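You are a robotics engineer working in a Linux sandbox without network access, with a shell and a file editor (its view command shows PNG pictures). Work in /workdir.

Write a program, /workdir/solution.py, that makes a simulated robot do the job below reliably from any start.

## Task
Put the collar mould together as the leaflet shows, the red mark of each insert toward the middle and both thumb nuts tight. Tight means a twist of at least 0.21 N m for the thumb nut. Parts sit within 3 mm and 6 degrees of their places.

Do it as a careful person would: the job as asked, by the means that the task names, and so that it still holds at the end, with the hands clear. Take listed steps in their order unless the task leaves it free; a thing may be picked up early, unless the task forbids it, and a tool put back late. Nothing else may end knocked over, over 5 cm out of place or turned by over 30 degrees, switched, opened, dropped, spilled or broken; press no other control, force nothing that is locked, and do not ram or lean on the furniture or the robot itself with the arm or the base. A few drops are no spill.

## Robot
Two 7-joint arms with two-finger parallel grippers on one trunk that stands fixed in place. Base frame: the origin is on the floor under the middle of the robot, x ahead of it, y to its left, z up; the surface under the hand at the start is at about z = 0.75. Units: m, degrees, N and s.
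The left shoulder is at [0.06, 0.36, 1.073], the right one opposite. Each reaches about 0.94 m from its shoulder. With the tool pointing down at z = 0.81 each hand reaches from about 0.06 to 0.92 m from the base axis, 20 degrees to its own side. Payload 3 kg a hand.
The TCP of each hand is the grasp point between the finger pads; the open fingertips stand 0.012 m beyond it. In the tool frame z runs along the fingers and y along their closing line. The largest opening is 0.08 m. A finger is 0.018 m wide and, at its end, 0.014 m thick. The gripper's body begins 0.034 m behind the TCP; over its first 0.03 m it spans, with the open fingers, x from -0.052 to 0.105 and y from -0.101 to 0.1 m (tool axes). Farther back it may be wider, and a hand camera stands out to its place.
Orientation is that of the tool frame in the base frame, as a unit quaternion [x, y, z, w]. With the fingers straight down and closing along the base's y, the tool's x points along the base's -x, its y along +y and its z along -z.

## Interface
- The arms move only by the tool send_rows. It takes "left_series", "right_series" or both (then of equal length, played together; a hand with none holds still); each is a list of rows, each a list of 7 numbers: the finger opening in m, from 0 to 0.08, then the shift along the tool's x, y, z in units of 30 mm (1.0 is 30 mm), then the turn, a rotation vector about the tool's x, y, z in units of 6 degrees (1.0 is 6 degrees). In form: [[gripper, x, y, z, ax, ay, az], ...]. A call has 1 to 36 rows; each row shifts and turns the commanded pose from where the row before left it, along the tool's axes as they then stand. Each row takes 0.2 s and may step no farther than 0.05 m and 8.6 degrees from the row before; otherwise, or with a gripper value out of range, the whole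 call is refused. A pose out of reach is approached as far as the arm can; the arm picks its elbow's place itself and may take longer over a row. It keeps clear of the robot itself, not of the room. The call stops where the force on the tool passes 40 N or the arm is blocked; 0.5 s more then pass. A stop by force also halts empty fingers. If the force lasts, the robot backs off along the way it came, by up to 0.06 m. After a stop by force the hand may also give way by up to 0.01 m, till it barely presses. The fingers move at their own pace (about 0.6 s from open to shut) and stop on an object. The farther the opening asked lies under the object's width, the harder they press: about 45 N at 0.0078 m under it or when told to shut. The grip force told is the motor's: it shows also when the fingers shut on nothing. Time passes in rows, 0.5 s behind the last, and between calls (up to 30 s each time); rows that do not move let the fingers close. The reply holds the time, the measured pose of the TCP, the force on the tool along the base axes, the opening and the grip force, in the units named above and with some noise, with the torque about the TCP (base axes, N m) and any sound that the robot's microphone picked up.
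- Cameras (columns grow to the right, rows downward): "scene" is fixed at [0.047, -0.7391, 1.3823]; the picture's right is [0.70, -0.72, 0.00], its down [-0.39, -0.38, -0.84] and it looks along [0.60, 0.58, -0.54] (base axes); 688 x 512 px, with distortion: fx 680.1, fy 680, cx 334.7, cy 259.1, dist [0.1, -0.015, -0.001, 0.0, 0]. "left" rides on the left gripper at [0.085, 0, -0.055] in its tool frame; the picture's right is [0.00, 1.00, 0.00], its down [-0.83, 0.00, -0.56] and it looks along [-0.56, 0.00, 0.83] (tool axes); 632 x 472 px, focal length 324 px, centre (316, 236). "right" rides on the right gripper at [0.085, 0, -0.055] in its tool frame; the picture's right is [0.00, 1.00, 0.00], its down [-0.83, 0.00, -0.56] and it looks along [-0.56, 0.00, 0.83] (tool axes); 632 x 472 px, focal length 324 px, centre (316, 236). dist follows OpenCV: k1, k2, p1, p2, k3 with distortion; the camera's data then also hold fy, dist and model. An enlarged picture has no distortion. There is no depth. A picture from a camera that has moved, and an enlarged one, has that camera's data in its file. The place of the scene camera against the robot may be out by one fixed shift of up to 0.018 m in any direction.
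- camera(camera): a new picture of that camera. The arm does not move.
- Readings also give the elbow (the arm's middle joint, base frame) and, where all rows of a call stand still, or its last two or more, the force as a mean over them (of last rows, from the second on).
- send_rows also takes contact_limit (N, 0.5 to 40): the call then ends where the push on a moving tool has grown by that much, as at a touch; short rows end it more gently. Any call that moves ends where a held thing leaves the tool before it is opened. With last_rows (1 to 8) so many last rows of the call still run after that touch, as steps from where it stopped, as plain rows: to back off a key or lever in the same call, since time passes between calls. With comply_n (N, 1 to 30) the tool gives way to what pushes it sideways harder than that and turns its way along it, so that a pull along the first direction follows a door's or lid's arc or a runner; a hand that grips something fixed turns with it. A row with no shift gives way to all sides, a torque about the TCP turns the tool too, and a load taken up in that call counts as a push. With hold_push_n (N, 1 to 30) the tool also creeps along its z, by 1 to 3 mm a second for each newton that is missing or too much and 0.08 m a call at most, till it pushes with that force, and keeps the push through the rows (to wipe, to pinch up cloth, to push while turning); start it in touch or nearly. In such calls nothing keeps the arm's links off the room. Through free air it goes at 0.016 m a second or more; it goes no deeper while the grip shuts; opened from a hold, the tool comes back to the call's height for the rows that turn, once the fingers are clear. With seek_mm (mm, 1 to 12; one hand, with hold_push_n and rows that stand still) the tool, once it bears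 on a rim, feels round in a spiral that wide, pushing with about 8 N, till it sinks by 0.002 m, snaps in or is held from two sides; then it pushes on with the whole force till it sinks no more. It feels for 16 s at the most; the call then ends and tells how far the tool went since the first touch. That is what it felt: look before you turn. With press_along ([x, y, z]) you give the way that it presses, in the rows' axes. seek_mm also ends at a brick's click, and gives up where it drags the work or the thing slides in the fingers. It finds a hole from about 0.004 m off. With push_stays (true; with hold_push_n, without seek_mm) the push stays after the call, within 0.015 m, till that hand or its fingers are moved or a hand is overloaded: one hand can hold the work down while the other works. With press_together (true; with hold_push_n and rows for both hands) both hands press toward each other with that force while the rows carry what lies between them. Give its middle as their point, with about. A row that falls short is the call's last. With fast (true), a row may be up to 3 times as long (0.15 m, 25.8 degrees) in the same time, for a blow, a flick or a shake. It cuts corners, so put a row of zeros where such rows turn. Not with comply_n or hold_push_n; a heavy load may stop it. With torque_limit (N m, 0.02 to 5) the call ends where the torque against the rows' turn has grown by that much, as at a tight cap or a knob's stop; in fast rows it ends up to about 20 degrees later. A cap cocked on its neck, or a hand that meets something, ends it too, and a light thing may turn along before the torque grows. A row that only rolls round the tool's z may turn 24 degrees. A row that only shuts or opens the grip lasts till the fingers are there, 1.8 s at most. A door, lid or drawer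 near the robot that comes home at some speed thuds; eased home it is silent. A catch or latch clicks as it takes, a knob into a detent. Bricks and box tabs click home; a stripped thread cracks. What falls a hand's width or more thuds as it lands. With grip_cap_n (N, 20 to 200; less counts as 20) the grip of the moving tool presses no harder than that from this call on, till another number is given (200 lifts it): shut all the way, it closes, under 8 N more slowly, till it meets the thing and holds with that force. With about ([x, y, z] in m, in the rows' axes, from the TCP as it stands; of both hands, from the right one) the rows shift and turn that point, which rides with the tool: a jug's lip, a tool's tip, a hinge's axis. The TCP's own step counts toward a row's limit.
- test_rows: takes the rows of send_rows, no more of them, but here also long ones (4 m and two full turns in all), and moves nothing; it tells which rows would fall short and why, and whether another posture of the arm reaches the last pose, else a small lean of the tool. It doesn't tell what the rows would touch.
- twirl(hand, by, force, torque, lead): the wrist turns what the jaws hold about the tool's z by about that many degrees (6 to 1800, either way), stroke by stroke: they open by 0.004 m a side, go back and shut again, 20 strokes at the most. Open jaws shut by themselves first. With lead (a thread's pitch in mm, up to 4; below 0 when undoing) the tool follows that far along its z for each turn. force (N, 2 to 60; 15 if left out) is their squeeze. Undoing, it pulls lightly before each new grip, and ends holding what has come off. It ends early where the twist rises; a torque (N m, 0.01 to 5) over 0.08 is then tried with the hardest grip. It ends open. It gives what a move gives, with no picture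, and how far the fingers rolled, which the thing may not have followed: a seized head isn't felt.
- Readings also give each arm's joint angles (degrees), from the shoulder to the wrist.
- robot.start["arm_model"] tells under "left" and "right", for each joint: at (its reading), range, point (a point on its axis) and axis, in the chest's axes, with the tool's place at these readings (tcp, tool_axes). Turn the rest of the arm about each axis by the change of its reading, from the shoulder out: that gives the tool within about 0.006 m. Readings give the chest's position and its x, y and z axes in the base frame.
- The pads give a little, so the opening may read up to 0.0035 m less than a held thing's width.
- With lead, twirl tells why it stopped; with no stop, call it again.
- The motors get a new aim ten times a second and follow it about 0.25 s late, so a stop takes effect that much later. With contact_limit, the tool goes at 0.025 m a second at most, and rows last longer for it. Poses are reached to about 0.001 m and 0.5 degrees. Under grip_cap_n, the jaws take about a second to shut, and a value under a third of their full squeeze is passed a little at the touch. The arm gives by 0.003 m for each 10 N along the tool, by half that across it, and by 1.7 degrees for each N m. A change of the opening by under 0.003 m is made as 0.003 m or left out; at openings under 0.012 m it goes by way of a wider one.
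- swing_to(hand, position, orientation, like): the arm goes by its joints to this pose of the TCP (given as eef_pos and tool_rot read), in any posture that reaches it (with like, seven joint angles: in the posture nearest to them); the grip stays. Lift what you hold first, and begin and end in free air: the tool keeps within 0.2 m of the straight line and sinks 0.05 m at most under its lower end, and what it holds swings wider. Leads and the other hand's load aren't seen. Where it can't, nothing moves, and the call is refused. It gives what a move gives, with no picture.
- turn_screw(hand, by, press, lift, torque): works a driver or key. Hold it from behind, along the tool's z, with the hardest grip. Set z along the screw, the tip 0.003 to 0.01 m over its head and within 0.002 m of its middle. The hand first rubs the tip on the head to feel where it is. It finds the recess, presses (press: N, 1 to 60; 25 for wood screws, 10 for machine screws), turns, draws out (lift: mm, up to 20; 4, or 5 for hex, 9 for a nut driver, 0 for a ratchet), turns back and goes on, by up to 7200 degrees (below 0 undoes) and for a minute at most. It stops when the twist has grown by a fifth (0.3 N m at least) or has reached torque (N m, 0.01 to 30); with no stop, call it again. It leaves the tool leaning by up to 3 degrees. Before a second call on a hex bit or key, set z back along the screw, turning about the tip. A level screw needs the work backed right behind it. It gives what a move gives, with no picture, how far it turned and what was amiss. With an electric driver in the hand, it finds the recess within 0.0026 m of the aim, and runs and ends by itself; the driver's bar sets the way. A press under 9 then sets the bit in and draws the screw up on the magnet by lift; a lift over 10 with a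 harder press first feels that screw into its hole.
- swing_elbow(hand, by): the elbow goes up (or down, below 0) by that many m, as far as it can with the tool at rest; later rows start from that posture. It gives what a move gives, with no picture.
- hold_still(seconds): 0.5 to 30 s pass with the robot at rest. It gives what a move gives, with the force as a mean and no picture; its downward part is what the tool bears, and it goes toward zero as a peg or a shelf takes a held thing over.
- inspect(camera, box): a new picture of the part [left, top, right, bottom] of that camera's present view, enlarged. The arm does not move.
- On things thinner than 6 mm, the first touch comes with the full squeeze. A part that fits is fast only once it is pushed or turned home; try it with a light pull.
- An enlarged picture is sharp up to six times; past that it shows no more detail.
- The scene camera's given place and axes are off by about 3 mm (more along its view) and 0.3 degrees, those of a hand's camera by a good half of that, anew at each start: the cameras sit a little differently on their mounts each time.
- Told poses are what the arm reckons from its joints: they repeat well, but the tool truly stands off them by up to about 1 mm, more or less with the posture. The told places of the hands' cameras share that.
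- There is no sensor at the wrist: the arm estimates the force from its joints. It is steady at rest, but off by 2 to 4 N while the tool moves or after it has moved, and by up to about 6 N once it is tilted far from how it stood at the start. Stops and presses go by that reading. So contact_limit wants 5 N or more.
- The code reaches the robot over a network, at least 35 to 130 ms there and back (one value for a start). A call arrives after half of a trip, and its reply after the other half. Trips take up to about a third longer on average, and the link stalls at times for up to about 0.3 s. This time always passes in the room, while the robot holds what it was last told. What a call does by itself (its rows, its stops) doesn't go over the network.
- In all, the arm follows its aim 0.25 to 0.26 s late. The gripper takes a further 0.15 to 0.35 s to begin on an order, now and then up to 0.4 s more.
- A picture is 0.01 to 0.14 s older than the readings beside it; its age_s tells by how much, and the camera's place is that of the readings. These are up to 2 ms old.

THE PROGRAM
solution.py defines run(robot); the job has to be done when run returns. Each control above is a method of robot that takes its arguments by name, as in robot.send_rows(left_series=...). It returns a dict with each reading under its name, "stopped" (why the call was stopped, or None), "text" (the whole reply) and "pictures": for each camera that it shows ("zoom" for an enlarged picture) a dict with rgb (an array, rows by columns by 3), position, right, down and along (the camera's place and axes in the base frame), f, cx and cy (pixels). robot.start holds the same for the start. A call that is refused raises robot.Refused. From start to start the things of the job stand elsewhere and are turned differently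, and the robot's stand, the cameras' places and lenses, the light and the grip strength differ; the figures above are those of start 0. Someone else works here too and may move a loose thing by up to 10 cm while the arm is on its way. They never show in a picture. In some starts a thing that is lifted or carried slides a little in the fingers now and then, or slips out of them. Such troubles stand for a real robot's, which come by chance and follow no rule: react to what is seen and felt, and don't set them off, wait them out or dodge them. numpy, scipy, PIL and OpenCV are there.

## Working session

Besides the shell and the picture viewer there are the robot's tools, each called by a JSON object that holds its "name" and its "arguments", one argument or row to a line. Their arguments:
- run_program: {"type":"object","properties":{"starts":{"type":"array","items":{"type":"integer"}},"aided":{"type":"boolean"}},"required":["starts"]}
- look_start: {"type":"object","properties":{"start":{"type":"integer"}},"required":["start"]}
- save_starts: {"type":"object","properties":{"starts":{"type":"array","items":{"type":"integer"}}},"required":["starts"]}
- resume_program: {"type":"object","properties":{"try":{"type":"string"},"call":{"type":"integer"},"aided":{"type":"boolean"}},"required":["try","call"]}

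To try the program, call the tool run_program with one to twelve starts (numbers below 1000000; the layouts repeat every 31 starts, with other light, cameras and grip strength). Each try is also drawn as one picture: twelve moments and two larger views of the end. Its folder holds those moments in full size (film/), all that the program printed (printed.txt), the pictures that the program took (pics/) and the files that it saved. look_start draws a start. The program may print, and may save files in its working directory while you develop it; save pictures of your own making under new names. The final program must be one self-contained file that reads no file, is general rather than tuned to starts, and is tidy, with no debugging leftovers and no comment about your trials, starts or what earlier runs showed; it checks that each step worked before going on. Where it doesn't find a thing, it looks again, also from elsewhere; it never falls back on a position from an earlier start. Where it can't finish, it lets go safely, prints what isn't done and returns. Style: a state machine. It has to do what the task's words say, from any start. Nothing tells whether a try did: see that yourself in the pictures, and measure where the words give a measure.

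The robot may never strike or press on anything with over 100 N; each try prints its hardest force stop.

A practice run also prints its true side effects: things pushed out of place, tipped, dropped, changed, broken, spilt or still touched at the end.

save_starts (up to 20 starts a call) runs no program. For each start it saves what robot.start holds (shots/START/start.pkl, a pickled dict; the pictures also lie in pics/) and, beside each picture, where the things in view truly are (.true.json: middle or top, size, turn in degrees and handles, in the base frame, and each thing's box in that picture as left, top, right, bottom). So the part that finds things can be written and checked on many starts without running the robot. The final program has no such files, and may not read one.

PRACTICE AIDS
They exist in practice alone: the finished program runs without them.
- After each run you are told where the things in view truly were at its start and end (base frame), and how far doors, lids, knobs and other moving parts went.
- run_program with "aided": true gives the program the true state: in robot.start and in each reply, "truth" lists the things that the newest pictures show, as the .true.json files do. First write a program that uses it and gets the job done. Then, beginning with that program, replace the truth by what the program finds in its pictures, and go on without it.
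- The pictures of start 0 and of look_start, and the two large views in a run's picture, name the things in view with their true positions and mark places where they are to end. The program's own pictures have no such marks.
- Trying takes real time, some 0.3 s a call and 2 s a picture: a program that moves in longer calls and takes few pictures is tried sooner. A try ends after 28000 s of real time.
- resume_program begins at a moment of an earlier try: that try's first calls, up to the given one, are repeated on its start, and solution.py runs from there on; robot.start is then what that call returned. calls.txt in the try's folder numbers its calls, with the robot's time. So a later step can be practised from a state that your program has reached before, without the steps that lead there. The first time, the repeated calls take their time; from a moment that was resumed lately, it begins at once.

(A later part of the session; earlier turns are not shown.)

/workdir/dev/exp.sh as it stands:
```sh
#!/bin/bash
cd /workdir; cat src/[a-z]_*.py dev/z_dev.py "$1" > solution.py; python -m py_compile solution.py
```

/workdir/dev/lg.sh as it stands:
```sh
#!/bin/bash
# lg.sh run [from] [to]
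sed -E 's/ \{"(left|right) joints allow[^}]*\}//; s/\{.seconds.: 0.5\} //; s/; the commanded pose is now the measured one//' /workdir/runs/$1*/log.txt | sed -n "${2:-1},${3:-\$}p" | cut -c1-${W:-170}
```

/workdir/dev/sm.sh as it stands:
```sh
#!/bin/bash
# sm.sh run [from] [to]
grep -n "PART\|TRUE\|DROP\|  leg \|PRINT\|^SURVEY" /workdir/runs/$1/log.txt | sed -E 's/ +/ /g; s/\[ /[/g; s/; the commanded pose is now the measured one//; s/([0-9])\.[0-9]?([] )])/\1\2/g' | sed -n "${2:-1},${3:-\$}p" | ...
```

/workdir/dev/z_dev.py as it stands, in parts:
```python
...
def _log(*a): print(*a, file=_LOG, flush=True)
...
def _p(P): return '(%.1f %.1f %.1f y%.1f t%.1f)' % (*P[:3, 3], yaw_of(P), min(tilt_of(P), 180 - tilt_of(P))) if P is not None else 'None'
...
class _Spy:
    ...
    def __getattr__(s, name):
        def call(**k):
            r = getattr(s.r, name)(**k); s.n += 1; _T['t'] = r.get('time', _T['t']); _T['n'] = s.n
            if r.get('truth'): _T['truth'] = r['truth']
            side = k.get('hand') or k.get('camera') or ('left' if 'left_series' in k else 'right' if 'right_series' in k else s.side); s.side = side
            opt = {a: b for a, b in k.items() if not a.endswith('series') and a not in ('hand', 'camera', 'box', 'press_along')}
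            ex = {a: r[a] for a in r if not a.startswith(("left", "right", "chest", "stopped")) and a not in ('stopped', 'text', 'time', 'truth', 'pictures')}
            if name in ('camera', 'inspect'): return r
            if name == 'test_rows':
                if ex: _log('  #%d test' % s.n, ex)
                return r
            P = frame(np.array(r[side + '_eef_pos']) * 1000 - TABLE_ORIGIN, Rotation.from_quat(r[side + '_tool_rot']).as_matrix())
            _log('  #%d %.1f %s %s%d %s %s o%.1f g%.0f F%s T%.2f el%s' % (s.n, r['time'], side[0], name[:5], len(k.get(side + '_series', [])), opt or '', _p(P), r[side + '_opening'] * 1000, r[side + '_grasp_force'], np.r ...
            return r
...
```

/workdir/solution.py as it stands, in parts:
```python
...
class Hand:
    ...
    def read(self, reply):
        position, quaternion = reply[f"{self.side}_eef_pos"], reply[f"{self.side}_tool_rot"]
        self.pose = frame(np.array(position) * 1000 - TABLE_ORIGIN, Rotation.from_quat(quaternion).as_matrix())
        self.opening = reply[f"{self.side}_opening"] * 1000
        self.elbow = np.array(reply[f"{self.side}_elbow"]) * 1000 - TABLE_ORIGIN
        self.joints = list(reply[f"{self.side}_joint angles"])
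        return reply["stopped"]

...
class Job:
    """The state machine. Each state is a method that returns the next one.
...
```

View /workdir/runs/038_start72/film.png

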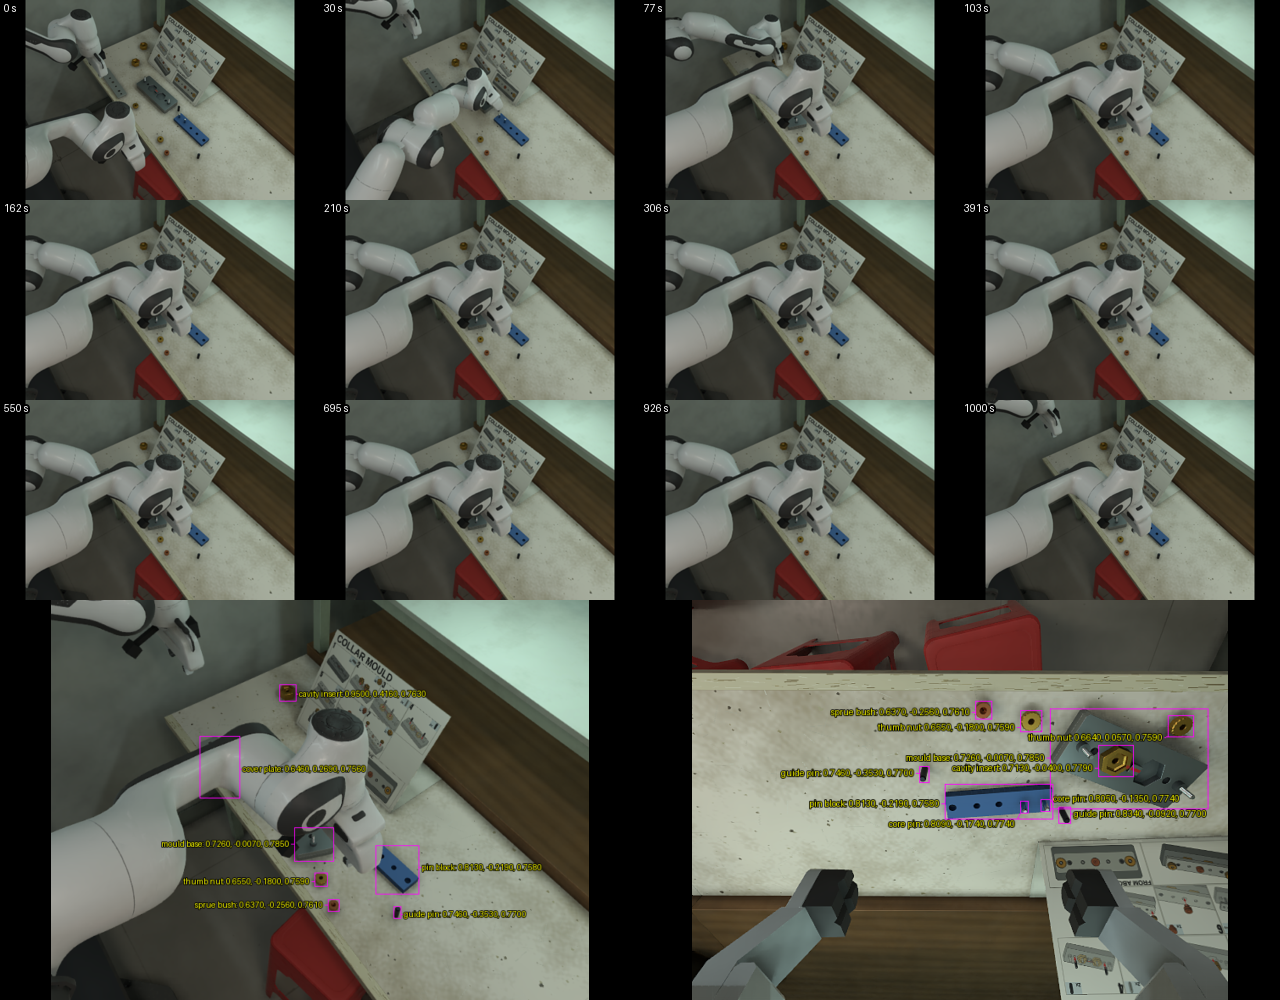

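```bash
cd /workdir; cat build.sh; cat dev/exp.sh; python - <<'E'
import re
p='dev/z_dev.py'; s=open(p).read()
s=s.replace("""                if ex: _log('  #%d test' % s.n, ex)
""","""                if 'every row is in reach' not in r: _log('  #%d test %s %d' % (s.n, side, len(k[side + '_series'])), r['text'][:700].replace('\\n', ' | '))
""")
open(p,'w').write(s)
E
cat > dev/x11.py <<'E'
_ch = Job.choose
def _c(self):
    if self.turns > 8: return None
    r = _ch(self)
    if r != self.approach and self.leg: l = self.leg; _log('  tried', l.thing.kind.name, l.side, 'cost %.1f' % l.cost, 'grasp', _p(l.grasp), 'goal', _p(l.goal), 'seat' if l.seat else 'table')
    return r
_c.__name__ = 'choose'
Job.choose = _c
E
dev/exp.sh dev/x11.py; tail -5 solution.py
```

```text
#!/bin/bash
cd /workdir; cat src/[a-z]_*.py > solution.py
[ "$1" = final ] || cat dev/z_dev.py >> solution.py
python -m py_compile solution.py && python -m pyflakes solution.py 2>/dev/null | head
#!/bin/bash
cd /workdir; cat src/[a-z]_*.py dev/z_dev.py "$1" > solution.py; python -m py_compile solution.py
    r = _ch(self)
    if r != self.approach and self.leg: l = self.leg; _log('  tried', l.thing.kind.name, l.side, 'cost %.1f' % l.cost, 'grasp', _p(l.grasp), 'goal', _p(l.goal), 'seat' if l.seat else 'table')
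    return r
_c.__name__ = 'choose'
Job.choose = _c
```

{"name": "run_program", "arguments": {
  "starts": [72],
  "aided": true
}}

```text
start 72: the program ran to its end; ended at 137 s after 74 calls; force stops 0; side effects: none; picture: runs/039_start72/film.png
truly, at the start (base frame, m): mould base middle [0.798, 0.057, 0.785], turned -84.0 degrees; cavity insert middle [0.832, 0.324, 0.763], turned -14.0 degrees; core pin middle [0.805, -0.135, 0.774], turned -85.0 degrees; guide pin middle [0.834, -0.092, 0.77], turned -63.0 degrees; cavity insert middle [0.95, 0.416, 0.763], turned 99.0 degrees; core pin middle [0.809, -0.174, 0.774], turned -85.0 degrees; guide pin middle [0.746, -0.353, 0.77], turned -150.0 degrees; cover plate middle [0.646, 0.269, 0.756], turned 88.0 degrees; sprue bush middle [0.637, -0.256, 0.761], turned -168.0 degrees; thumb nut middle [0.664, 0.057, 0.759], turned 128.0 degrees; thumb nut middle [0.655, -0.18, 0.759], turned 85.0 degrees; pin block middle [0.813, -0.219, 0.758], turned -85.0 degrees
truly, at the end (base frame, m): mould base middle [0.714, -0.022, 0.785], turned -113.0 degrees; cavity insert middle [0.7, -0.056, 0.779], turned 66.0 degrees; core pin middle [0.805, -0.135, 0.774], turned -85.0 degrees; guide pin middle [0.834, -0.092, 0.77], turned -63.0 degrees; cavity insert middle [0.95, 0.416, 0.763], turned 99.0 degrees; core pin middle [0.809, -0.174, 0.774], turned -85.0 degrees; guide pin middle [0.746, -0.353, 0.77], turned -150.0 degrees; cover plate middle [0.646, 0.269, 0.756], turned 88.0 degrees; sprue bush middle [0.637, -0.256, 0.761], turned -168.0 degrees; thumb nut middle [0.664, 0.057, 0.759], turned 128.0 degrees; thumb nut middle [0.655, -0.18, 0.759], turned 85.0 degrees;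 pin block middle [0.813, -0.219, 0.758], turned -85.0 degrees; leaflet middle [1.007, 0.092, 0.883], turned -87.0 degrees
the cavity insert is in its place
t=99
```

```bash
cd /workdir; W=900 dev/lg.sh 039_start72 | tail -22
```

```text
PRINT the cavity insert is in its place
CHOOSE t=99 call 67
  #68 test left 7 left hand would fall short: row 2, 3, 4 (row 2: the arm is stretched; short by 0.046 m and 22.0 degrees; another posture of the arm reaches the last pose)
  tried cavity insert left cost 17.3 grasp (938.6 417.5 27.6 y172.3 t37.0) goal (793.5 201.5 0.0 y180.0 t0.0) table
CHOOSE t=99 call 68
  #69 test left 7 left hand would fall short: row 2, 3, 4 (row 2: the arm is stretched; short by 0.046 m and 22.0 degrees; another posture of the arm reaches the last pose)
  tried cavity insert left cost 23.3 grasp (938.6 417.5 27.6 y172.3 t37.0) goal (793.5 201.5 0.0 y180.0 t0.0) table
CHOOSE t=99 call 69
  #70 test left 7 left hand would fall short: row 2, 3, 4 (row 2: the arm is stretched; short by 0.046 m and 22.0 degrees; another posture of the arm reaches the last pose)
  tried cavity insert left cost 29.3 grasp (938.6 417.5 27.6 y172.3 t37.0) goal (793.5 201.5 0.0 y180.0 t0.0) table
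CHOOSE t=99 call 70
  #71 test left 7 left hand would fall short: row 2, 3, 4 (row 2: the arm is stretched; short by 0.046 m and 22.0 degrees; another posture of the arm reaches the last pose)
  tried cavity insert left cost 35.3 grasp (938.6 417.5 27.6 y172.3 t37.0) goal (793.5 201.5 0.0 y180.0 t0.0) table
CHOOSE t=99 call 71
  #72 test left 7 left hand would fall short: row 2, 3, 4 (row 2: the arm is stretched; short by 0.046 m and 22.0 degrees; another posture of the arm reaches the last pose)
  tried cavity insert left cost 41.3 grasp (938.6 417.5 27.6 y172.3 t37.0) goal (793.5 201.5 0.0 y180.0 t0.0) table
CHOOSE t=99 call 72
  #73 test left 7 left hand would fall short: row 2, 3, 4 (row 2: the arm is stretched; short by 0.046 m and 22.0 degrees; another posture of the arm reaches the last pose)
  tried cavity insert left cost 47.3 grasp (938.6 417.5 27.6 y172.3 t37.0) goal (793.5 201.5 0.0 y180.0 t0.0) table
CHOOSE t=99 call 73
  #74 test left 7 left hand would fall short: row 2, 3, 4 (row 2: the arm is stretched; short by 0.046 m and 22.0 degrees; another posture of the arm reaches the last pose)
  tried cavity insert left cost 53.3 grasp (938.6 417.5 27.6 y172.3 t37.0) goal (793.5 201.5 0.0 y180.0 t0.0) table
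```

```bash
cd /workdir; W=200 dev/sm.sh 038_start63 | head -50; ls dev/*.py | tr '\n' ' '; grep -ln "cases.pkl" dev/*.py
```

```text
1:SURVEY t=0 call None
16: leg mould base left cost 0 grasp (667 -89 46 y-23 t0) goal (735 -7 0 y122 t0) table
31:SURVEY t=41 call 25
49: leg mould base right cost 1 grasp (820 -136 47 y43 t10) goal (734 -70 0 y125 t0) table
65:SURVEY t=84 call 54
82: leg cavity insert left cost 14 grasp (891 178 27 y-31 t29) goal (812 145 0 y90 t0) table
111: leg cavity insert left cost 5 grasp (812 146 27 y-90 t20) goal (764 -98 16 y128 t0) seat
162:PRINT the cavity insert is in its place
166: leg cavity insert left cost 10 grasp (912 304 27 y-28 t29) goal (752 65 0 y-0 t0) table
197: leg cavity insert left cost 0 grasp (752 65 28 y-0 t0) goal (721 -41 16 y-51 t0) seat
231:PRINT the cavity insert is in its place
238: leg core pin right cost 0 grasp (725 -271 44 y62 t0) goal (765 -98 16 y98 t0) seat
250:PRINT carry: the right hand did not get through: stopped in row 2 (right hand): the held thing left the tool
255:SURVEY t=272 call 193
299: PART case 0 core pin None at [718 -257 21] in base [-130 136 21] truth off [6 -15 2] tilt 0
309: PART case 1 core pin None at [698 -282 21] in base [-137 168 21] truth off [26 10 2] tilt 0
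319: PART case 2 core pin None at [724 -248 4] in base [-127 126 4] truth off [-0 -23 19] tilt 0
329: PART case 3 core pin None at [723 -271 23 ] in base [-145 141 23 ] truth off [0 -0 1 ] tilt 0
339: PART case 4 core pin None at [725 -449 21] in base [-285 251 21] truth off [0 138 2] tilt 0
348: PART case 5 core pin None at [933 -264 34] in base [-270 -26 34] truth off [-209 -7 -10] tilt 0
358: PART case 6 core pin None at [698 -29 34] in base [59 10 34] truth off [26 -242 -10] tilt 0
368: PART case 7 core pin None at [844 -402 21] in base [-322 128 21] truth off [-118 91 2] tilt 0
379: PART case 8 core pin None at [600 353 4] in base [419 -152 4] truth off [123 -625 19] tilt 0
391: PART case 9 core pin None at [781 -78 34] in base [-30 -24 34] truth off [-57 -193 -10] tilt 0
401: PART case 10 core pin None at [739 -93 34] in base [-15 18 34] truth off [-15 -178 -10] tilt 0
412: PART case 11 core pin None at [593 263 4] in base [353 -90 4] truth off [131 -535 19] tilt 0
424: PART case 12 core pin None at [781 -112 46] in base [-56 -3 46] truth off [-57 -160 -22] tilt 0
435: PART case 13 core pin None at [608 -689 4] in base [-399 492 4] truth off [118 378 19] tilt 0
446: PART case 14 core pin None at [729 -400 24] in base [-250 217 24] truth off [-3 89 -0] tilt 0
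456: PART case 15 core pin None at [731 -440 24] in base [-282 240 24] truth off [-5 129 -0] tilt 0
466: PART case 16 core pin None at [768 -190 25 ] in base [-109 55 25 ] truth off [-44 -81 -1 ] tilt 0
476: PART case 17 core pin None at [734 -147 25 ] in base [-54 55 25 ] truth off [-10 -124 -1 ] tilt 0
486: PART case 18 core pin None at [811 -156 40 ] in base [-110 0 40 ] truth off [-87 -115 -16 ] tilt 0
496: PART case 19 core pin None at [700 -104 25 ] in base [0 55 25 ] truth off [23 -167 -1 ] tilt 0
505: PART case 20 core pin None at [946 -97 58] in base [-148 -141 58] truth off [-222 -175 -34] tilt 0
514: PART case 21 core pin None at [854 -122 25 ] in base [-110 -54 25 ] truth off [-130 -149 -1 ] tilt 0
524: PART case 22 core pin None at [743 -70 40 ] in base [-0 0 40 ] truth off [-19 -202 -16 ] tilt 0
534: PART case 23 core pin None at [946 -243 58] in base [-262 -50 58] truth off [-222 -28 -34] tilt 0
543: PART case 24 core pin None at [820 -79 25 ] in base [-55 -54 25 ] truth off [-96 -193 -1 ] tilt 0
553: PART case 25 core pin None at [666 -61 25 ] in base [55 55 25 ] truth off [58 -210 -1 ] tilt 0
563: PART case 26 core pin None at [786 -35 25 ] in base [-0 -54 25 ] truth off [-62 -236 -1 ] tilt 0
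573: PART case 27 core pin None at [709 -26 40 ] in base [54 0 40 ] truth off [14 -245 -16 ] tilt 0
583: PART case 28 core pin None at [631 -18 25 ] in base [110 55 25 ] truth off [92 -254 -1 ] tilt 0
593: PART case 29 core pin None at [752 7 25 ] in base [54 -54 25 ] truth off [-28 -279 -1 ] tilt 0
603: PART case 30 core pin None at [675 16 40 ] in base [109 -0 40 ] truth off [49 -288 -16 ] tilt 0
614: PART case 31 core pin None at [718 50 25 ] in base [109 -55 25 ] truth off [5 -322 -1 ] tilt 0
619: leg core pin right cost 0 grasp (726 -311 44 y47 t0) goal (766 -98 16 y98 t0) seat
654:PRINT the core pin is in its place
656:PRINT no core pin is found where a hand can take it
657:SURVEY t=856 call 639
dev/dv.py dev/e1.py dev/e2.py dev/e3.py dev/e4.py dev/e5.py dev/e6.py dev/e7.py dev/ed.py dev/el.py dev/el2.py dev/g1.py dev/geo.py dev/lib0.py dev/lib1.py dev/mont.py dev/plot.py dev/shares.py dev/sheet.py dev/slips.py dev/st.py dev/t1.py dev/t10.py dev/t11.py dev/t12.py dev/t13.py dev/t14.py dev/t15.py dev/t2.py dev/t20.py dev/t21.py dev/t3.py dev/t30.py dev/t31.py dev/t32.py dev/t33.py dev/t34.py dev/t35.py dev/t36.py dev/t36b.py dev/t37.py dev/t4.py dev/t40.py dev/t41.py dev/t42.py dev/t43.py dev/t44.py dev/t45.py dev/t46.py dev/t47.py dev/t48.py dev/t49.py dev/t5.py dev/t50.py dev/t51.py dev/t52.py dev/t53.py dev/t54.py dev/t55.py dev/t56.py dev/t57.py dev/t58.py dev/t59.py dev/t6.py dev/t7.py dev/t8.py dev/t9.py dev/top.py dev/truth.py dev/x1.py dev/x10.py dev/x11.py dev/x2.py dev/x3.py dev/x4.py dev/x5.py dev/x6.py dev/x7.py dev/x8.py dev/x9.py dev/z_dev.py dev/t43.py
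dev/z_dev.py
```

```bash
cd /workdir; cat src/c_models.py; cat src/d_view.py
```

```text
# ---------------------------------------------------------------- the parts

def fingers(opening):
    """Both fingers in the tool's frame, with the edges of their pads."""
    shape = Shape()
    for side in (-1, 1):
        def point(x, y, z):
            return x, side * (opening / 2 + y), z
        shape.line(point(9, 1, 9.5), point(9, 13, 9.5), 0.7)
        shape.line(point(9, 9.25, 8.5), point(9, 9.25, -4.5), 1).line(point(9, 14.1, 8.5), point(9, 14.1, -4.5), 1)
        shape.line(point(9, 1, -5.3), point(9, 8, -5.3), 1).line(point(-9, 1, -5.3), point(-9, 5, -5.3), 1)
        shape.line(point(-9, 0, 0), point(-9, 0, -5), 1)
        shape.solid([point(x, y, z) for x in (-9, 9) for y in (0, 14.1) for z in (-5.3, 9.5)])
        shape.solid([point(x, y, -5.3) for x in (-9, 9) for y in (7, 16)]
                    + [point(x, y, -40) for x in (-13, 13) for y in (18, 36)])
    return shape


POCKET, GUIDE_HOLE, STUD = 36.3, 74.2, 98.3
CORE_HOLES = (-84.5, -45.0)
PIN_HEIGHT = 41.0
LEAFLET_SLOPE = 55.5
PRINTED_BUSH = (102.0, 26.6)


def base_shape():
    outline = rectangle(240, 96, 5)
    shape = Shape().loop(outline, 30, 3).prism(outline, 0, 30)
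    for side in (-1, 1):
        shape.loop(hexagon(45.6, side * POCKET), 30).circle(13, 30, side * GUIDE_HOLE)
        shape.stem(18, 30, 42, side * STUD).stem(7.9, 42, 69, side * STUD).circle(18, 42, side * STUD, 16)
        shape.line((-9, side * 2.4, 42), (9, side * 2.4, 42), 1.2)
    return shape.loop(rectangle(19, 16), 42).prism(rectangle(19, 16), 30, 42)


def insert_shape():
    shape = Shape().loop(hexagon(43.4), 25.5, 1.5).loop(hexagon(43.8), 0.3, 1.5).loop(hexagon(30.6), 25.5, 1.5)
    for corner in hexagon(43.9):
        shape.line((*corner, 2), (*corner, 24))
    return shape.circle(9.5, 18.4, sunken=True).circle(9.5, 0.2).prism(hexagon(43.6), 0.2, 25.4)


def pin_shape(diameter, tip):
    levels = ((tip, 0), (diameter, 3), (diameter, PIN_HEIGHT - 3), (tip, PIN_HEIGHT))
    shape = Shape().stem(diameter, 3, PIN_HEIGHT - 3)
    for width, z in levels:
        shape.circle(width, max(z, 0.3))
    return shape.solid(np.vstack([lifted(ring(width / 2, sides=8), z) for width, z in levels]))


def plate_shape():
    outline = rectangle(230, 55.6, 4)
    shape = Shape().loop(outline, 11.8, 3).circle(15.1, 11.8).prism(outline, 0, 11.6)
    for side in (-1, 1):
        shape.circle(10.9, 11.8, side * POCKET).circle(13.6, 11.8, side * GUIDE_HOLE).circle(10, 11.8, side * STUD)
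    return shape


def bush_shape():
    shape = Shape().circle(23, 22.8, count=48).circle(24, 12, count=48).circle(10.9, 22.8).circle(13.8, 1.2)
    return shape.circle(12, 0.2).stem(24, 12, 22.4).stem(13.8, 0.4, 12)


def nut_shape():
    shape = Shape().circle(30, 17.7, count=48).circle(30.4, 8.2, count=48).circle(8.4, 17.9, count=32, sunken=True)
    return shape.circle(17, 0.2, count=32).circle(8.4, 0.2).stem(30.5, 8.4, 17.3).stem(17, 0.2, 8.4)


def block_shape():
    shape = Shape().loop(rectangle(196, 52), 17, 3).prism(rectangle(196, 52), 0, 17)
    return shape.circle(13, 17)


def leaflet_shape():
    """The sloping sheet with its boldest print. Its foot runs along x, and it leans toward y."""
    sheet = Shape()
    sheet.add(Shape().loop(rectangle(172, 67, 3), 0, 5).loop(rectangle(164, 38), 0, 5), at(102, 47))
    sheet.add(Shape().circle(20, 0, -70.5, 12).circle(17, 0, 0, 12).circle(20, 0, 70.5, 12), at(102, 47))
    for a, b in (((-175, 52), (-175, 38)), ((-175, 38), (-48, 14)), ((-48, 14), (-31, 42))):
        sheet.line((*a, 0), (*b, 0), 4)
    shape = Shape().add(sheet, frame([0, 0, 0], turn([LEAFLET_SLOPE, 0, 0])))
    return shape.solid([(x, y, z) for x in (-213, 213) for y, z in ((0, 0), (195, 0), (195, 267), (183, 267))])


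@dataclass(frozen=True, eq=False)
class Kind:
    name: str
    shape: Shape
    count: int
    tint: str
    period: float           # turn after which its outline repeats; 0 for a round thing
    top: float              # height of the face by which it is recognised
    face: np.ndarray        # outline of that face
    doubt: float            # share of its edges that has to be found
    width: float = 0.0      # between the fingers
    hold: float = 0.0       # height of the grasp point above its foot
    sunk: float = 0.0       # length of its foot that the fingers have to leave free
    tilts: tuple = (0,)     # at which it can come to rest
    lean: float = 0.0       # from which it falls back on its foot

    @property
    def middle(self):
        return UP * self.shape.points[:, 2].max() / 2


BASE = Kind("mould base", base_shape(), 1, "steel", 180, 30, rectangle(240, 96, 5), 0.35, 18, 46)
BLOCK = Kind("pin block", block_shape(), 1, "blue", 180, 17, rectangle(196, 52), 0.45)
LEAFLET = Kind("leaflet", leaflet_shape(), 1, "copper", 360, 38.7, ring(6), 0.42)
PLATE = Kind("cover plate", plate_shape(), 1, "steel", 180, 11.8, rectangle(230, 56), 0.5, 56, 15)
INSERT = Kind("cavity insert", insert_shape(), 2, "brass", 60, 25.5, hexagon(43), 0.35, 44, 28, 4, (0, 90, 180), 30)
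NUT = Kind("thumb nut", nut_shape(), 2, "brass", 0, 17.8, ring(14), 0.3, 30.5, 19, 7, (0, 48, 90, 180), 18)
BUSH = Kind("sprue bush", bush_shape(), 1, "copper", 0, 22.8, ring(11), 0.3, 24, 26, 12, (0, 67, 90, 180), 9)
GUIDE_PIN = Kind("guide pin", pin_shape(11.95, 8.6), 2, "black", 0, 38, ring(4), 0.2, 12, 37, 20, (0, 90))
CORE_PIN = Kind("core pin", pin_shape(9.05, 5.7), 2, "steel", 0, 38, ring(4), 0.16, 9, 40, 20, (0, 90))
KINDS = (BASE, BLOCK, LEAFLET, PLATE, INSERT, NUT, BUSH, GUIDE_PIN, CORE_PIN)
PINS = (GUIDE_PIN, CORE_PIN)
END_FOR_END = frame(UP * PIN_HEIGHT, turn([180, 0, 0]))     # a pin is the same either way up
FLOORS = (0, 17, 30, 42, 54)    # the table and the tops of the pin block, the base, the inserts and the plate
PERCHES = (0, 8, 17, 24, 30, 36, 42, 48, 54, 62, 70)     # heights of the lowest point of a part that leans on them


def grounded(kind, rotation):
    """The pose of a part that is turned like this and rests on the table, its middle over the origin."""
    x, y, _ = rotation @ kind.middle
    return frame([-x, -y, -(kind.shape.corners() @ rotation[2]).min()], rotation)


@lru_cache(None)
def at_rest(kind, tilt):
    return grounded(kind, turn([0, tilt, 0]) @ turn(UP * 30 * (kind is INSERT and tilt == 90)))


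def bearing(pose):
    """The direction along the table in which a part's top leans or, if it does not lean, its yaw."""
    return np.degrees(np.arctan2(pose[1, 2], pose[0, 2])) if 25 < tilt_of(pose) < 155 else yaw_of(pose)


def settled(kind, pose):
    """A measured pose, put right on the floor and at the tilt at which the part evidently rests."""
    x, y, z = apply(pose, kind.middle)
    for floor, tilt in itertools.product(FLOORS, kind.tilts):
        rest = at(x, y, floor, bearing(pose)) @ at_rest(kind, tilt)
        if abs(tilt - tilt_of(pose)) < 6 and abs(apply(rest, kind.middle)[2] - z) < 2.5:
            return rest
    return pose


@dataclass(eq=False)
class Thing:
    kind: Kind
    pose: np.ndarray
    shape: Shape
    sure: bool = False      # it was seen closely from two sides

    @property
    def place(self):
        return self.pose[:3, 3]

    @property
    def middle(self):
        return apply(self.pose, self.kind.middle)

    @property
    def toppled(self):
        return tilt_of(self.pose) > 25


@dataclass(eq=False)
class Seat:
    """A part's place in the mould."""
    kind: Kind
    offset: np.ndarray      # in the base's frame
    entry: float            # height of the part's foot at which it meets the mould
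    host: object = None     # the seat of the part that has the hole for it
    filled: bool = False
    tight: bool = False


def leaflet_steps():
    inserts = [Seat(INSERT, at(side * POCKET, 0, 16, 90 + side * 90), 30) for side in (-1, 1)]
    plate = Seat(PLATE, at(0, 0, 42), 70)
    return (inserts + [Seat(CORE_PIN, insert.offset, 35, insert) for insert in inserts]
            + [Seat(GUIDE_PIN, at(side * GUIDE_HOLE, 0, 16), 30) for side in (-1, 1)]
            + [plate, Seat(BUSH, at(0, 0, 42), 54, plate)]
            + [Seat(NUT, at(side * STUD, 0, 63), 70) for side in (-1, 1)])


def of_kind(things, kind):
    return [thing for thing in things if thing.kind is kind]


def unmoved(kind, before, after):
    return any(span(a.place, b.place) < 5 for a in of_kind(before, kind) for b in of_kind(after, kind))


def among(shape, pose, others):
    """A shape at this pose, with the things around it that may hide its edges."""
    result = Shape().add(shape, np.eye(4))
    for other in others:
        if span(other.place, pose[:3, 3]) < 260:
            result.add(other.shape, inverse(pose) @ other.pose, edges=False)
    return result

# ---------------------------------------------------------------- pictures

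def sample(image, pixels):
    """Reads an image between its pixels; zero beyond its border."""
    flat = np.clip(np.nan_to_num(pixels, nan=-9), -9, 9999).astype(np.float32).reshape(-1, 2)
    count = len(flat)
    flat = np.vstack([flat, np.zeros((1000 - count % 1000, 2), np.float32)]).reshape(-1, 1000, 2)
    values = cv2.remap(image, flat, None, cv2.INTER_LINEAR).reshape(-1, *image.shape[2:])
    return values[:count].reshape(*pixels.shape[:-1], *image.shape[2:])


class View:
    """A picture from a hand camera, with what the hand hides of it."""

    def __init__(self, picture, tool, opening, mount=None):
        self.rgb = np.asarray(picture["rgb"])[..., :3].astype(np.float32)
        self.size = np.array(self.rgb.shape[1::-1])
        self.focal = picture["f"]
        self.middle = np.array([picture["cx"], picture["cy"]]) - 0.5
        self.tool, self.opening = tool, opening
        self.cover = Shape().add(fingers(opening), tool, edges=False)
        axes = Rotation.from_matrix(np.column_stack([picture["right"], picture["down"], picture["along"]]))
        told = frame(np.array(picture["position"]) * 1000 - TABLE_ORIGIN, axes.as_matrix())
        self.remount(inverse(tool) @ told if mount is None else mount)
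        tone = cv2.GaussianBlur(np.log(self.rgb + 20), (0, 0), 0.9)
        self.slope_u = cv2.Sobel(tone, -1, 1, 0, scale=1 / 8)
        self.slope_v = cv2.Sobel(tone, -1, 0, 1, scale=1 / 8)
        self.grain = max(0.002, float(np.median(np.linalg.norm(self.slope_u[::4, ::4], axis=2))))

    def remount(self, mount):
        self.mount = mount
        self.camera = self.tool @ mount
        self.eye = self.camera[:3, 3]

    @cached_property
    def tints(self):
        """For each tint, the pixels that have it, judged against the colour of the table."""
        tone = np.log(cv2.GaussianBlur(self.rgb, (0, 0), 0.8) + 6)
        low, high = np.percentile(tone[..., 1], (55, 90))
        tone -= np.median(tone[(tone[..., 1] >= low) & (tone[..., 1] <= high)], 0)
        light, red, blue = tone[..., 1], tone[..., 0] - tone[..., 1], tone[..., 2] - tone[..., 1]
        grey = (np.abs(red) < 0.3) & (np.abs(blue) < 0.3)
        return {"brass": (blue < -0.38) & (red < -0.65 * blue), "blue": blue - red > 0.45, "steel": grey,
                "copper": (red > 0.22) & (red > -0.65 * blue) & (blue < -0.08), "black": grey & (light < -0.75),
                "table": (light > -0.35) & (np.abs(red) < 0.15) & (np.abs(blue) < 0.2)}

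    def project(self, points):
        local = (points - self.eye) @ self.camera[:3, :3]
        depth = np.where(local[..., 2:] > 5, local[..., 2:], np.nan)
        return np.nan_to_num(self.middle + self.focal * local[..., :2] / depth, nan=-1e4)

    def on_level(self, pixels, z):
        """Where the rays through these pixels meet the level z."""
        flat = (np.asarray(pixels, float) - self.middle) / self.focal
        rays = np.concatenate([flat, np.ones_like(flat[..., :1])], -1) @ self.camera[:3, :3].T
        return self.eye + rays * (z - self.eye[2]) / np.minimum(rays[..., 2:], -1e-3)

    def inside(self, pixels, margin=3):
        return np.all((pixels > margin) & (pixels < self.size - 1 - margin), -1)

    def pixel_size(self, point):
        return np.linalg.norm(point - self.eye) / self.focal

    def mask(self, shape, pose=np.eye(4), grown=0):
        """The pixels that a shape covers."""
        image = np.zeros(self.rgb.shape[:2], np.uint8)
        for corners, _ in shape.solids:
            pixels = self.project(apply(pose, corners))
            pixels = pixels[pixels[:, 0] > -1e4]
            if len(pixels) > 2:
                cv2.fillConvexPoly(image, cv2.convexHull(np.clip(pixels, -9e3, 9e3).astype(np.int32)), 1)
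        return cv2.dilate(image, np.ones((2 * grown + 1, 2 * grown + 1), np.uint8)) > 0

    def edges(self, shape, pose, covered=True):
        """The shape's visible edge points in the world, with their pixels and picture normals."""
        points, tangents = shape.seen_from(apply(inverse(pose), self.eye))
        points, tangents = apply(pose, points), tangents @ pose[:3, :3].T
        pixels = self.project(points)
        keep = self.inside(pixels)
        if covered:
            keep[keep] = ~self.cover.hides(points[keep], self.eye, 1.0)
        points, pixels = points[keep], pixels[keep]
        along = unit(self.project(points + 0.2 * tangents[keep]) - pixels)
        return points, pixels, along[:, ::-1] * [-1, 1]

    def edginess(self, pixels, normals):
        """How clearly an edge with that normal passes through each pixel (0 to 1), and its strength."""
        du, dv = sample(self.slope_u, pixels), sample(self.slope_v, pixels)
        nu, nv = normals[..., :1], normals[..., 1:]
        across = ((du * nu + dv * nv) ** 2).sum(-1)
        along = ((du * nv - dv * nu) ** 2).sum(-1)
        clear = np.maximum(across - 3 * along, 0) / (across + along + (3.5 * self.grain) ** 2)
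        return clear, np.sqrt(across)

    def edge_layers(self, count):
        """For that many directions of the normal, how clearly an edge passes close to each pixel."""
        energy = (self.slope_u ** 2 + self.slope_v ** 2).sum(2)
        for nu, nv in ring(1.0, sides=2 * count)[:count].astype(np.float32):
            across = ((self.slope_u * nu + self.slope_v * nv) ** 2).sum(2)
            yield cv2.dilate(np.maximum(4 * across - 3 * energy, 0) / (energy + (3.5 * self.grain) ** 2), None)

    def nearest_edges(self, pixels, normals, reach):
        """For each pixel, the offset along its normal to the likeliest edge, and how clear that is."""
        steps = np.arange(-np.ceil(reach) - 1, np.ceil(reach) + 1.1, 0.5)
        clear, strength = self.edginess(pixels[:, None] + steps[:, None] * normals[:, None], normals[:, None])
        before, here, after = strength[:, :-2], strength[:, 1:-1], strength[:, 2:]
        merit = clear[:, 1:-1] * here ** 0.3 * ((here >= before) & (here > after))
        best = np.argmax(merit * np.exp(-(steps[1:-1] / reach) ** 2), 1)
        rows = np.arange(len(pixels))
        before, here, after = before[rows, best], here[rows, best], after[rows, best]
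        fine = 0.25 * (before - after) / np.minimum(before - 2 * here + after, -1e-9)
        return steps[best + 1] + np.clip(fine, -0.25, 0.25), clear[rows, best + 1] * (merit[rows, best] > 0)


def fit(views, shape, pose, leeway, reach=2.0, axes=np.eye(3), covered=True):
    """Lays a shape's edges on those of the pictures.

    leeway tells how far the pose may shift along and turn about the axes. Returns the pose and
    the share of the visible edges that were found.
    """
    leeway = np.array(leeway, float) + 1e-6
    change, start, found = np.zeros(6), pose, []
    for share in (1.0, 1.0, 0.7, 0.5, 0.35, 0.25, 0.2, 0.2):
        system, side, found = np.diag(1 / leeway ** 2), -change / leeway ** 2, []
        for view in views:
            points, pixels, normals = view.edges(shape, pose, covered)
            if len(points) < 6:
                continue
            size = view.pixel_size(points.mean(0))
            window = max(1.5, share * reach / size, 0.6 / size)
            offsets, clear = view.nearest_edges(pixels, normals, window)
            slope = np.stack([((view.project(points + 0.1 * axis) - pixels) * normals).sum(1) * 10
                              for axis in np.eye(3)], 1)
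            jacobian = np.hstack([slope @ axes, np.radians(np.cross(points - pose[:3, 3], slope)) @ axes])
            weight = clear / (1 + (offsets / (0.5 * window)) ** 2) ** 2 / (4 * max(1.0, 0.4 / size) ** 2)
            system += jacobian.T @ (jacobian * weight[:, None])
            side += jacobian.T @ (weight * offsets)
            found.append((clear > 0.3) & (np.abs(offsets) < max(1.0, 0.7 / size)))
        change += np.linalg.solve(system, side)
        pose = frame(start[:3, 3] + axes @ change[:3], turn(axes @ change[3:]) @ start[:3, :3])
    found = np.concatenate(found) if found else np.zeros(0)
    return pose, float(found.sum() / max(len(found), 30))


def agreement(view, shape, pose):
    """The share of a shape's visible edges that a picture shows."""
    points, pixels, normals = view.edges(shape, pose)
    size = view.pixel_size(pose[:3, 3])
    offsets, clear = view.nearest_edges(pixels, normals, max(1.5, 0.6 / size))
    return ((clear > 0.3) & (np.abs(offsets) < max(1.0, 0.7 / size))).sum() / max(len(points), 30)


def shifted_best(views, shape, poses, shifts, covered=True, sharp=False):
    """The best of many shifts of these poses, by the edges that each one meets; if sharp, shading does not count."""
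    merits = np.zeros((len(poses), len(shifts)))
    for (row, pose), view in itertools.product(enumerate(poses), views):
        points, _, normals = view.edges(shape, pose, covered)
        if len(points) < 6:
            continue
        every = max(1, len(points) // 150)
        pixels, normals = view.project(points[::every] + shifts[:, None]), normals[::every]
        merit, strength = view.edginess(pixels, normals)
        if sharp:
            step = 0.6 * normals / view.pixel_size(points[0])
            beside = np.minimum(view.edginess(pixels + step, normals)[1], view.edginess(pixels - step, normals)[1])
            merit *= np.clip(1 - beside / (strength + 1e-9), 0, 1)
        merits[row] += merit.mean(1)
    row, column = np.unravel_index(merits.argmax(), merits.shape)
    return at(*shifts[column]) @ poses[row] if merits.any() else poses[len(poses) // 2]


def turned(pose, vectors, pivot=np.zeros(3)):
    """A pose turned by each of these rotation vectors, about a point that is given in its own frame."""
    return [frame(apply(pose, pivot), turn(vector) @ pose[:3, :3]) @ at(*-pivot) for vector in vectors]


def grid(extent, step):
    line = np.arange(-int(extent / step), int(extent / step) + 1) * step
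    return np.array([(x, y, 0.0) for x in line for y in line])


def find_mount(views):
    """The camera's true pose in the tool's frame, from where the open fingers show in its pictures."""
    mounts = []
    for view in views:
        shape = Shape().add(fingers(view.opening), at(*-view.mount[:3, 3]))
        shape.solids = []
        told = view.tool @ at(*view.mount[:3, 3])
        sight = unit(view.tool[:3, 3] - view.eye)
        shifts = np.vstack([grid(7, 0.6) @ view.camera[:3, :3].T + depth * sight for depth in range(-10, 11)])
        pose = shifted_best([view], shape, [told], shifts, covered=False)
        pose, found = fit([view], shape, pose, (3, 3, 3, 0.15, 0.15, 0.15), 1.5, view.tool[:3, :3], covered=False)
        if found > 0.55:
            mounts.append(at(*view.mount[:3, 3]) @ inverse(pose) @ view.camera)
    if not mounts:
        return None
    rotation = Rotation.from_matrix([mount[:3, :3] for mount in mounts]).mean().as_matrix()
    return frame(np.median([mount[:3, 3] for mount in mounts], 0), rotation)


def toward_mark(views, pose):
    """An insert's pose, turned so that its x points to the red mark, and how plain that mark is."""
    patch = np.array([(radius, y, 25.7) for radius in (19.5, 21, 22.5) for y in (-1, 0, 1)])
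    redness = np.zeros(6)
    for corner in range(6):
        points, tones = apply(pose @ at(yaw=60 * corner), patch), []
        for view in views:
            pixels = view.project(points)
            seen = view.inside(pixels) & ~view.cover.hides(points, view.eye, 1.0)
            tones += list(np.log(sample(view.rgb, pixels[seen]) + 6) @ [1, -1, 0])
        redness[corner] = np.percentile(tones, 70) if tones else np.nan
    redness = np.nan_to_num(redness, nan=np.nanmin(np.append(redness, 1)))
    second, first = np.argsort(redness)[-2:]
    return pose @ at(yaw=60 * first), redness[first] - redness[second]
```

```bash
cd /workdir/dev; cat t43.py; cat ed.py; cat lib1.py | head -40; for d in ../runs/0*/; do [ -f $d/cases.pkl ] && echo -n "$(basename $d):$(grep -c 'PART.*core pin' $d/log.txt) "; done; du -sh ../runs; df -h /workdir | tail -1
```

```text
from dv import *
import time
K={k.name:k for k in KINDS}
_C={}
def case(run,n):
    if run not in _C: _C[run]=(pickle.load(open(f'/workdir/runs/{run}/sh.pkl','rb')),pickle.load(open(f'/workdir/runs/{run}/cases.pkl','rb')))
    S,C=_C[run]; idx,name,point,others,filled,res=C[n]
    V=[View(*S[i][1:5]) for i in idx]
    ms=Shape().add(BASE.shape,np.eye(4))
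    for k,off in filled: ms.add(K[k].shape,off)
    O=[Thing(K[k],p,ms if k==BASE.name else K[k].shape) for k,p in others]
    T={tuple(t['centre']):t for i in idx for t in S[i][5] if t['name']==name}
    T=[(np.array(t['centre'])*1000-TABLE_ORIGIN,t['tilt']) for t in T.values()]
    return V,K[name],point,O,res,T
def ncases(run):
    case(run,0); return len(_C[run][1])
def crop(v,items,point,r=38,size=300):
    im=overlay(v,items,1,1.3); c=v.project(point); h=r/v.pixel_size(point)
    M=np.array([[size/2/h,0,size/2-c[0]*size/2/h],[0,size/2/h,size/2-c[1]*size/2/h]])
    return cv2.warpAffine(im,M,(size,size),flags=cv2.INTER_AREA)
if __name__=='__main__':
    ims=[]
    for s,n in ((0,11),(2,3),(2,6),(0,4),(0,6),(0,13),(15,7),(15,12)):
        V,kind,point,O,res,T=case(f'029_start{s}',n); m=apply(res,kind.middle)
        ims+=[crop(V[1],[(kind.shape,res)],m),crop(V[2],[(kind.shape,res)],m)]
    stack(ims,4)
def sub(f,a,b):
    f={'a':'a_head','b':'b_shape','c':'c_models','d':'d_view','e':'e_search','f':'f_room','g':'g_plan','h':'h_hand','j':'j_job'}.get(f,f)
    f=f if '/' in f else f'/workdir/src/{f}.py'
    s=open(f).read(); assert s.count(a)==1,(f,s.count(a),a); open(f,'w').write(s.replace(a,b))
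import numpy as np, cv2, pickle
from scipy.spatial.transform import Rotation as Rot
DOWN=np.diag([-1.,1,-1])
def Rz(d): return Rot.from_euler('z',d,degrees=True).as_matrix()
def Ry(d): return Rot.from_euler('y',d,degrees=True).as_matrix()
def ori(yaw,pitch=0): return Rz(yaw)@Ry(-pitch)@DOWN
def wrap(a): return (a+180)%360-180
SH=[]
Z=np.array([0,0,1.])
class A:
    def __init__(s,robot,side):
        s.r=robot; s.side=side; s.g=0.08; s.upd(robot.start); s.sync(); s.yaw=0
    def sync(s): s.cp,s.cR=s.p.copy(),s.R.copy()
    def upd(s,r):
        s.last=r; s.p=np.array(r[s.side+'_eef_pos']); s.R=Rot.from_quat(r[s.side+'_tool_rot']).as_matrix()
    def rows(s,p,R,step=0.03,ang=7):
        p=np.array(p,float); rv=Rot.from_matrix(s.cR.T@R).as_rotvec()
        n=int(max(1,np.ceil(np.linalg.norm(p-s.cp)/step),np.ceil(np.degrees(np.linalg.norm(rv))/ang)))
        out=[]; Rc=s.cR.copy()
        for i in range(n):
            d=Rc.T@(p-s.cp)/n
            out.append([s.g]+list(d/0.03)+list(np.degrees(rv)/n/6))
            Rc=Rc@Rot.from_rotvec(rv/n).as_matrix()
        return [[float(x) for x in r] for r in out]
    def send(s,rows,**kw):
        for i in range(0,len(rows),36):
            r=s.r.send_rows(**{s.side+'_series':rows[i:i+36]},**kw); s.upd(r)
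            if r['stopped']: print('STOP',r['stopped']); break
        s.extra(r)
        return r
    def extra(s,r):
        for k in r:
            if not k.startswith(('left_','right_','chest','left joints','right joints')) and k not in('stopped','text','time','truth','pictures'): print('   >>',k,r[k])
    def move(s,p,R=None,step=0.03,ang=7,tag='',**kw):
        R=s.cR if R is None else R; p=np.array(p,float)
        r=s.send(s.rows(p,R,step,ang),**kw); s.cp,s.cR=p,R
        print(s.side,tag,'z %.1f err'%((s.p[2]-.75)*1e3),np.round((s.p-p)*1e3,1),np.round(np.degrees(Rot.from_matrix(s.R@R.T).as_rotvec()),1),'F',r[s.side+'_ft_force'],'o',r[s.side+'_opening'],'t',r['time'])
        if r['stopped'] or (np.linalg.norm(s.p-p)>0.0015 and np.linalg.norm(r[s.side+'_ft_force'])<4): s.sync()
        return r
    def go(s,p,yaw,pitch=0,**kw):
029_start0:38 029_start15:26 029_start2:4 029_start20:66 030_start11:2 030_start5:5 030_start6:0 030_start9:2 031_start0:0 031_start12:0 032_start11:0 032_start12:0 032_start13:0 032_start15:0 032_start2:0 032_start5:0 032_start6:0 032_start9:0 033_start16:0 033_start17:0 033_start18:0 033_start19:0 033_start21:0 033_start22:0 033_start23:0 033_start24:0 033_start25:0 033_start26:0 033_start29:0 033_start30:0 034_start0:0 034_start14:0 034_start20:85 034_start27:0 034_start28:0 034_start3:0 034_start4:0 034_start5:20 037_start14:0 037_start17:0 037_start2:0 037_start20:0 037_start25:0 037_start27:0 037_start28:0 037_start3:0 038_start62:0 038_start63:199 038_start65:0 038_start66:0 038_start69:0 038_start70:0 038_start72:0 038_start76:0 038_start82:0 038_start89:0 038_start90:0 038_start91:0 039_start72:0 13G	../runs
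/dev/vda        252G   15G   67G  18% /
```

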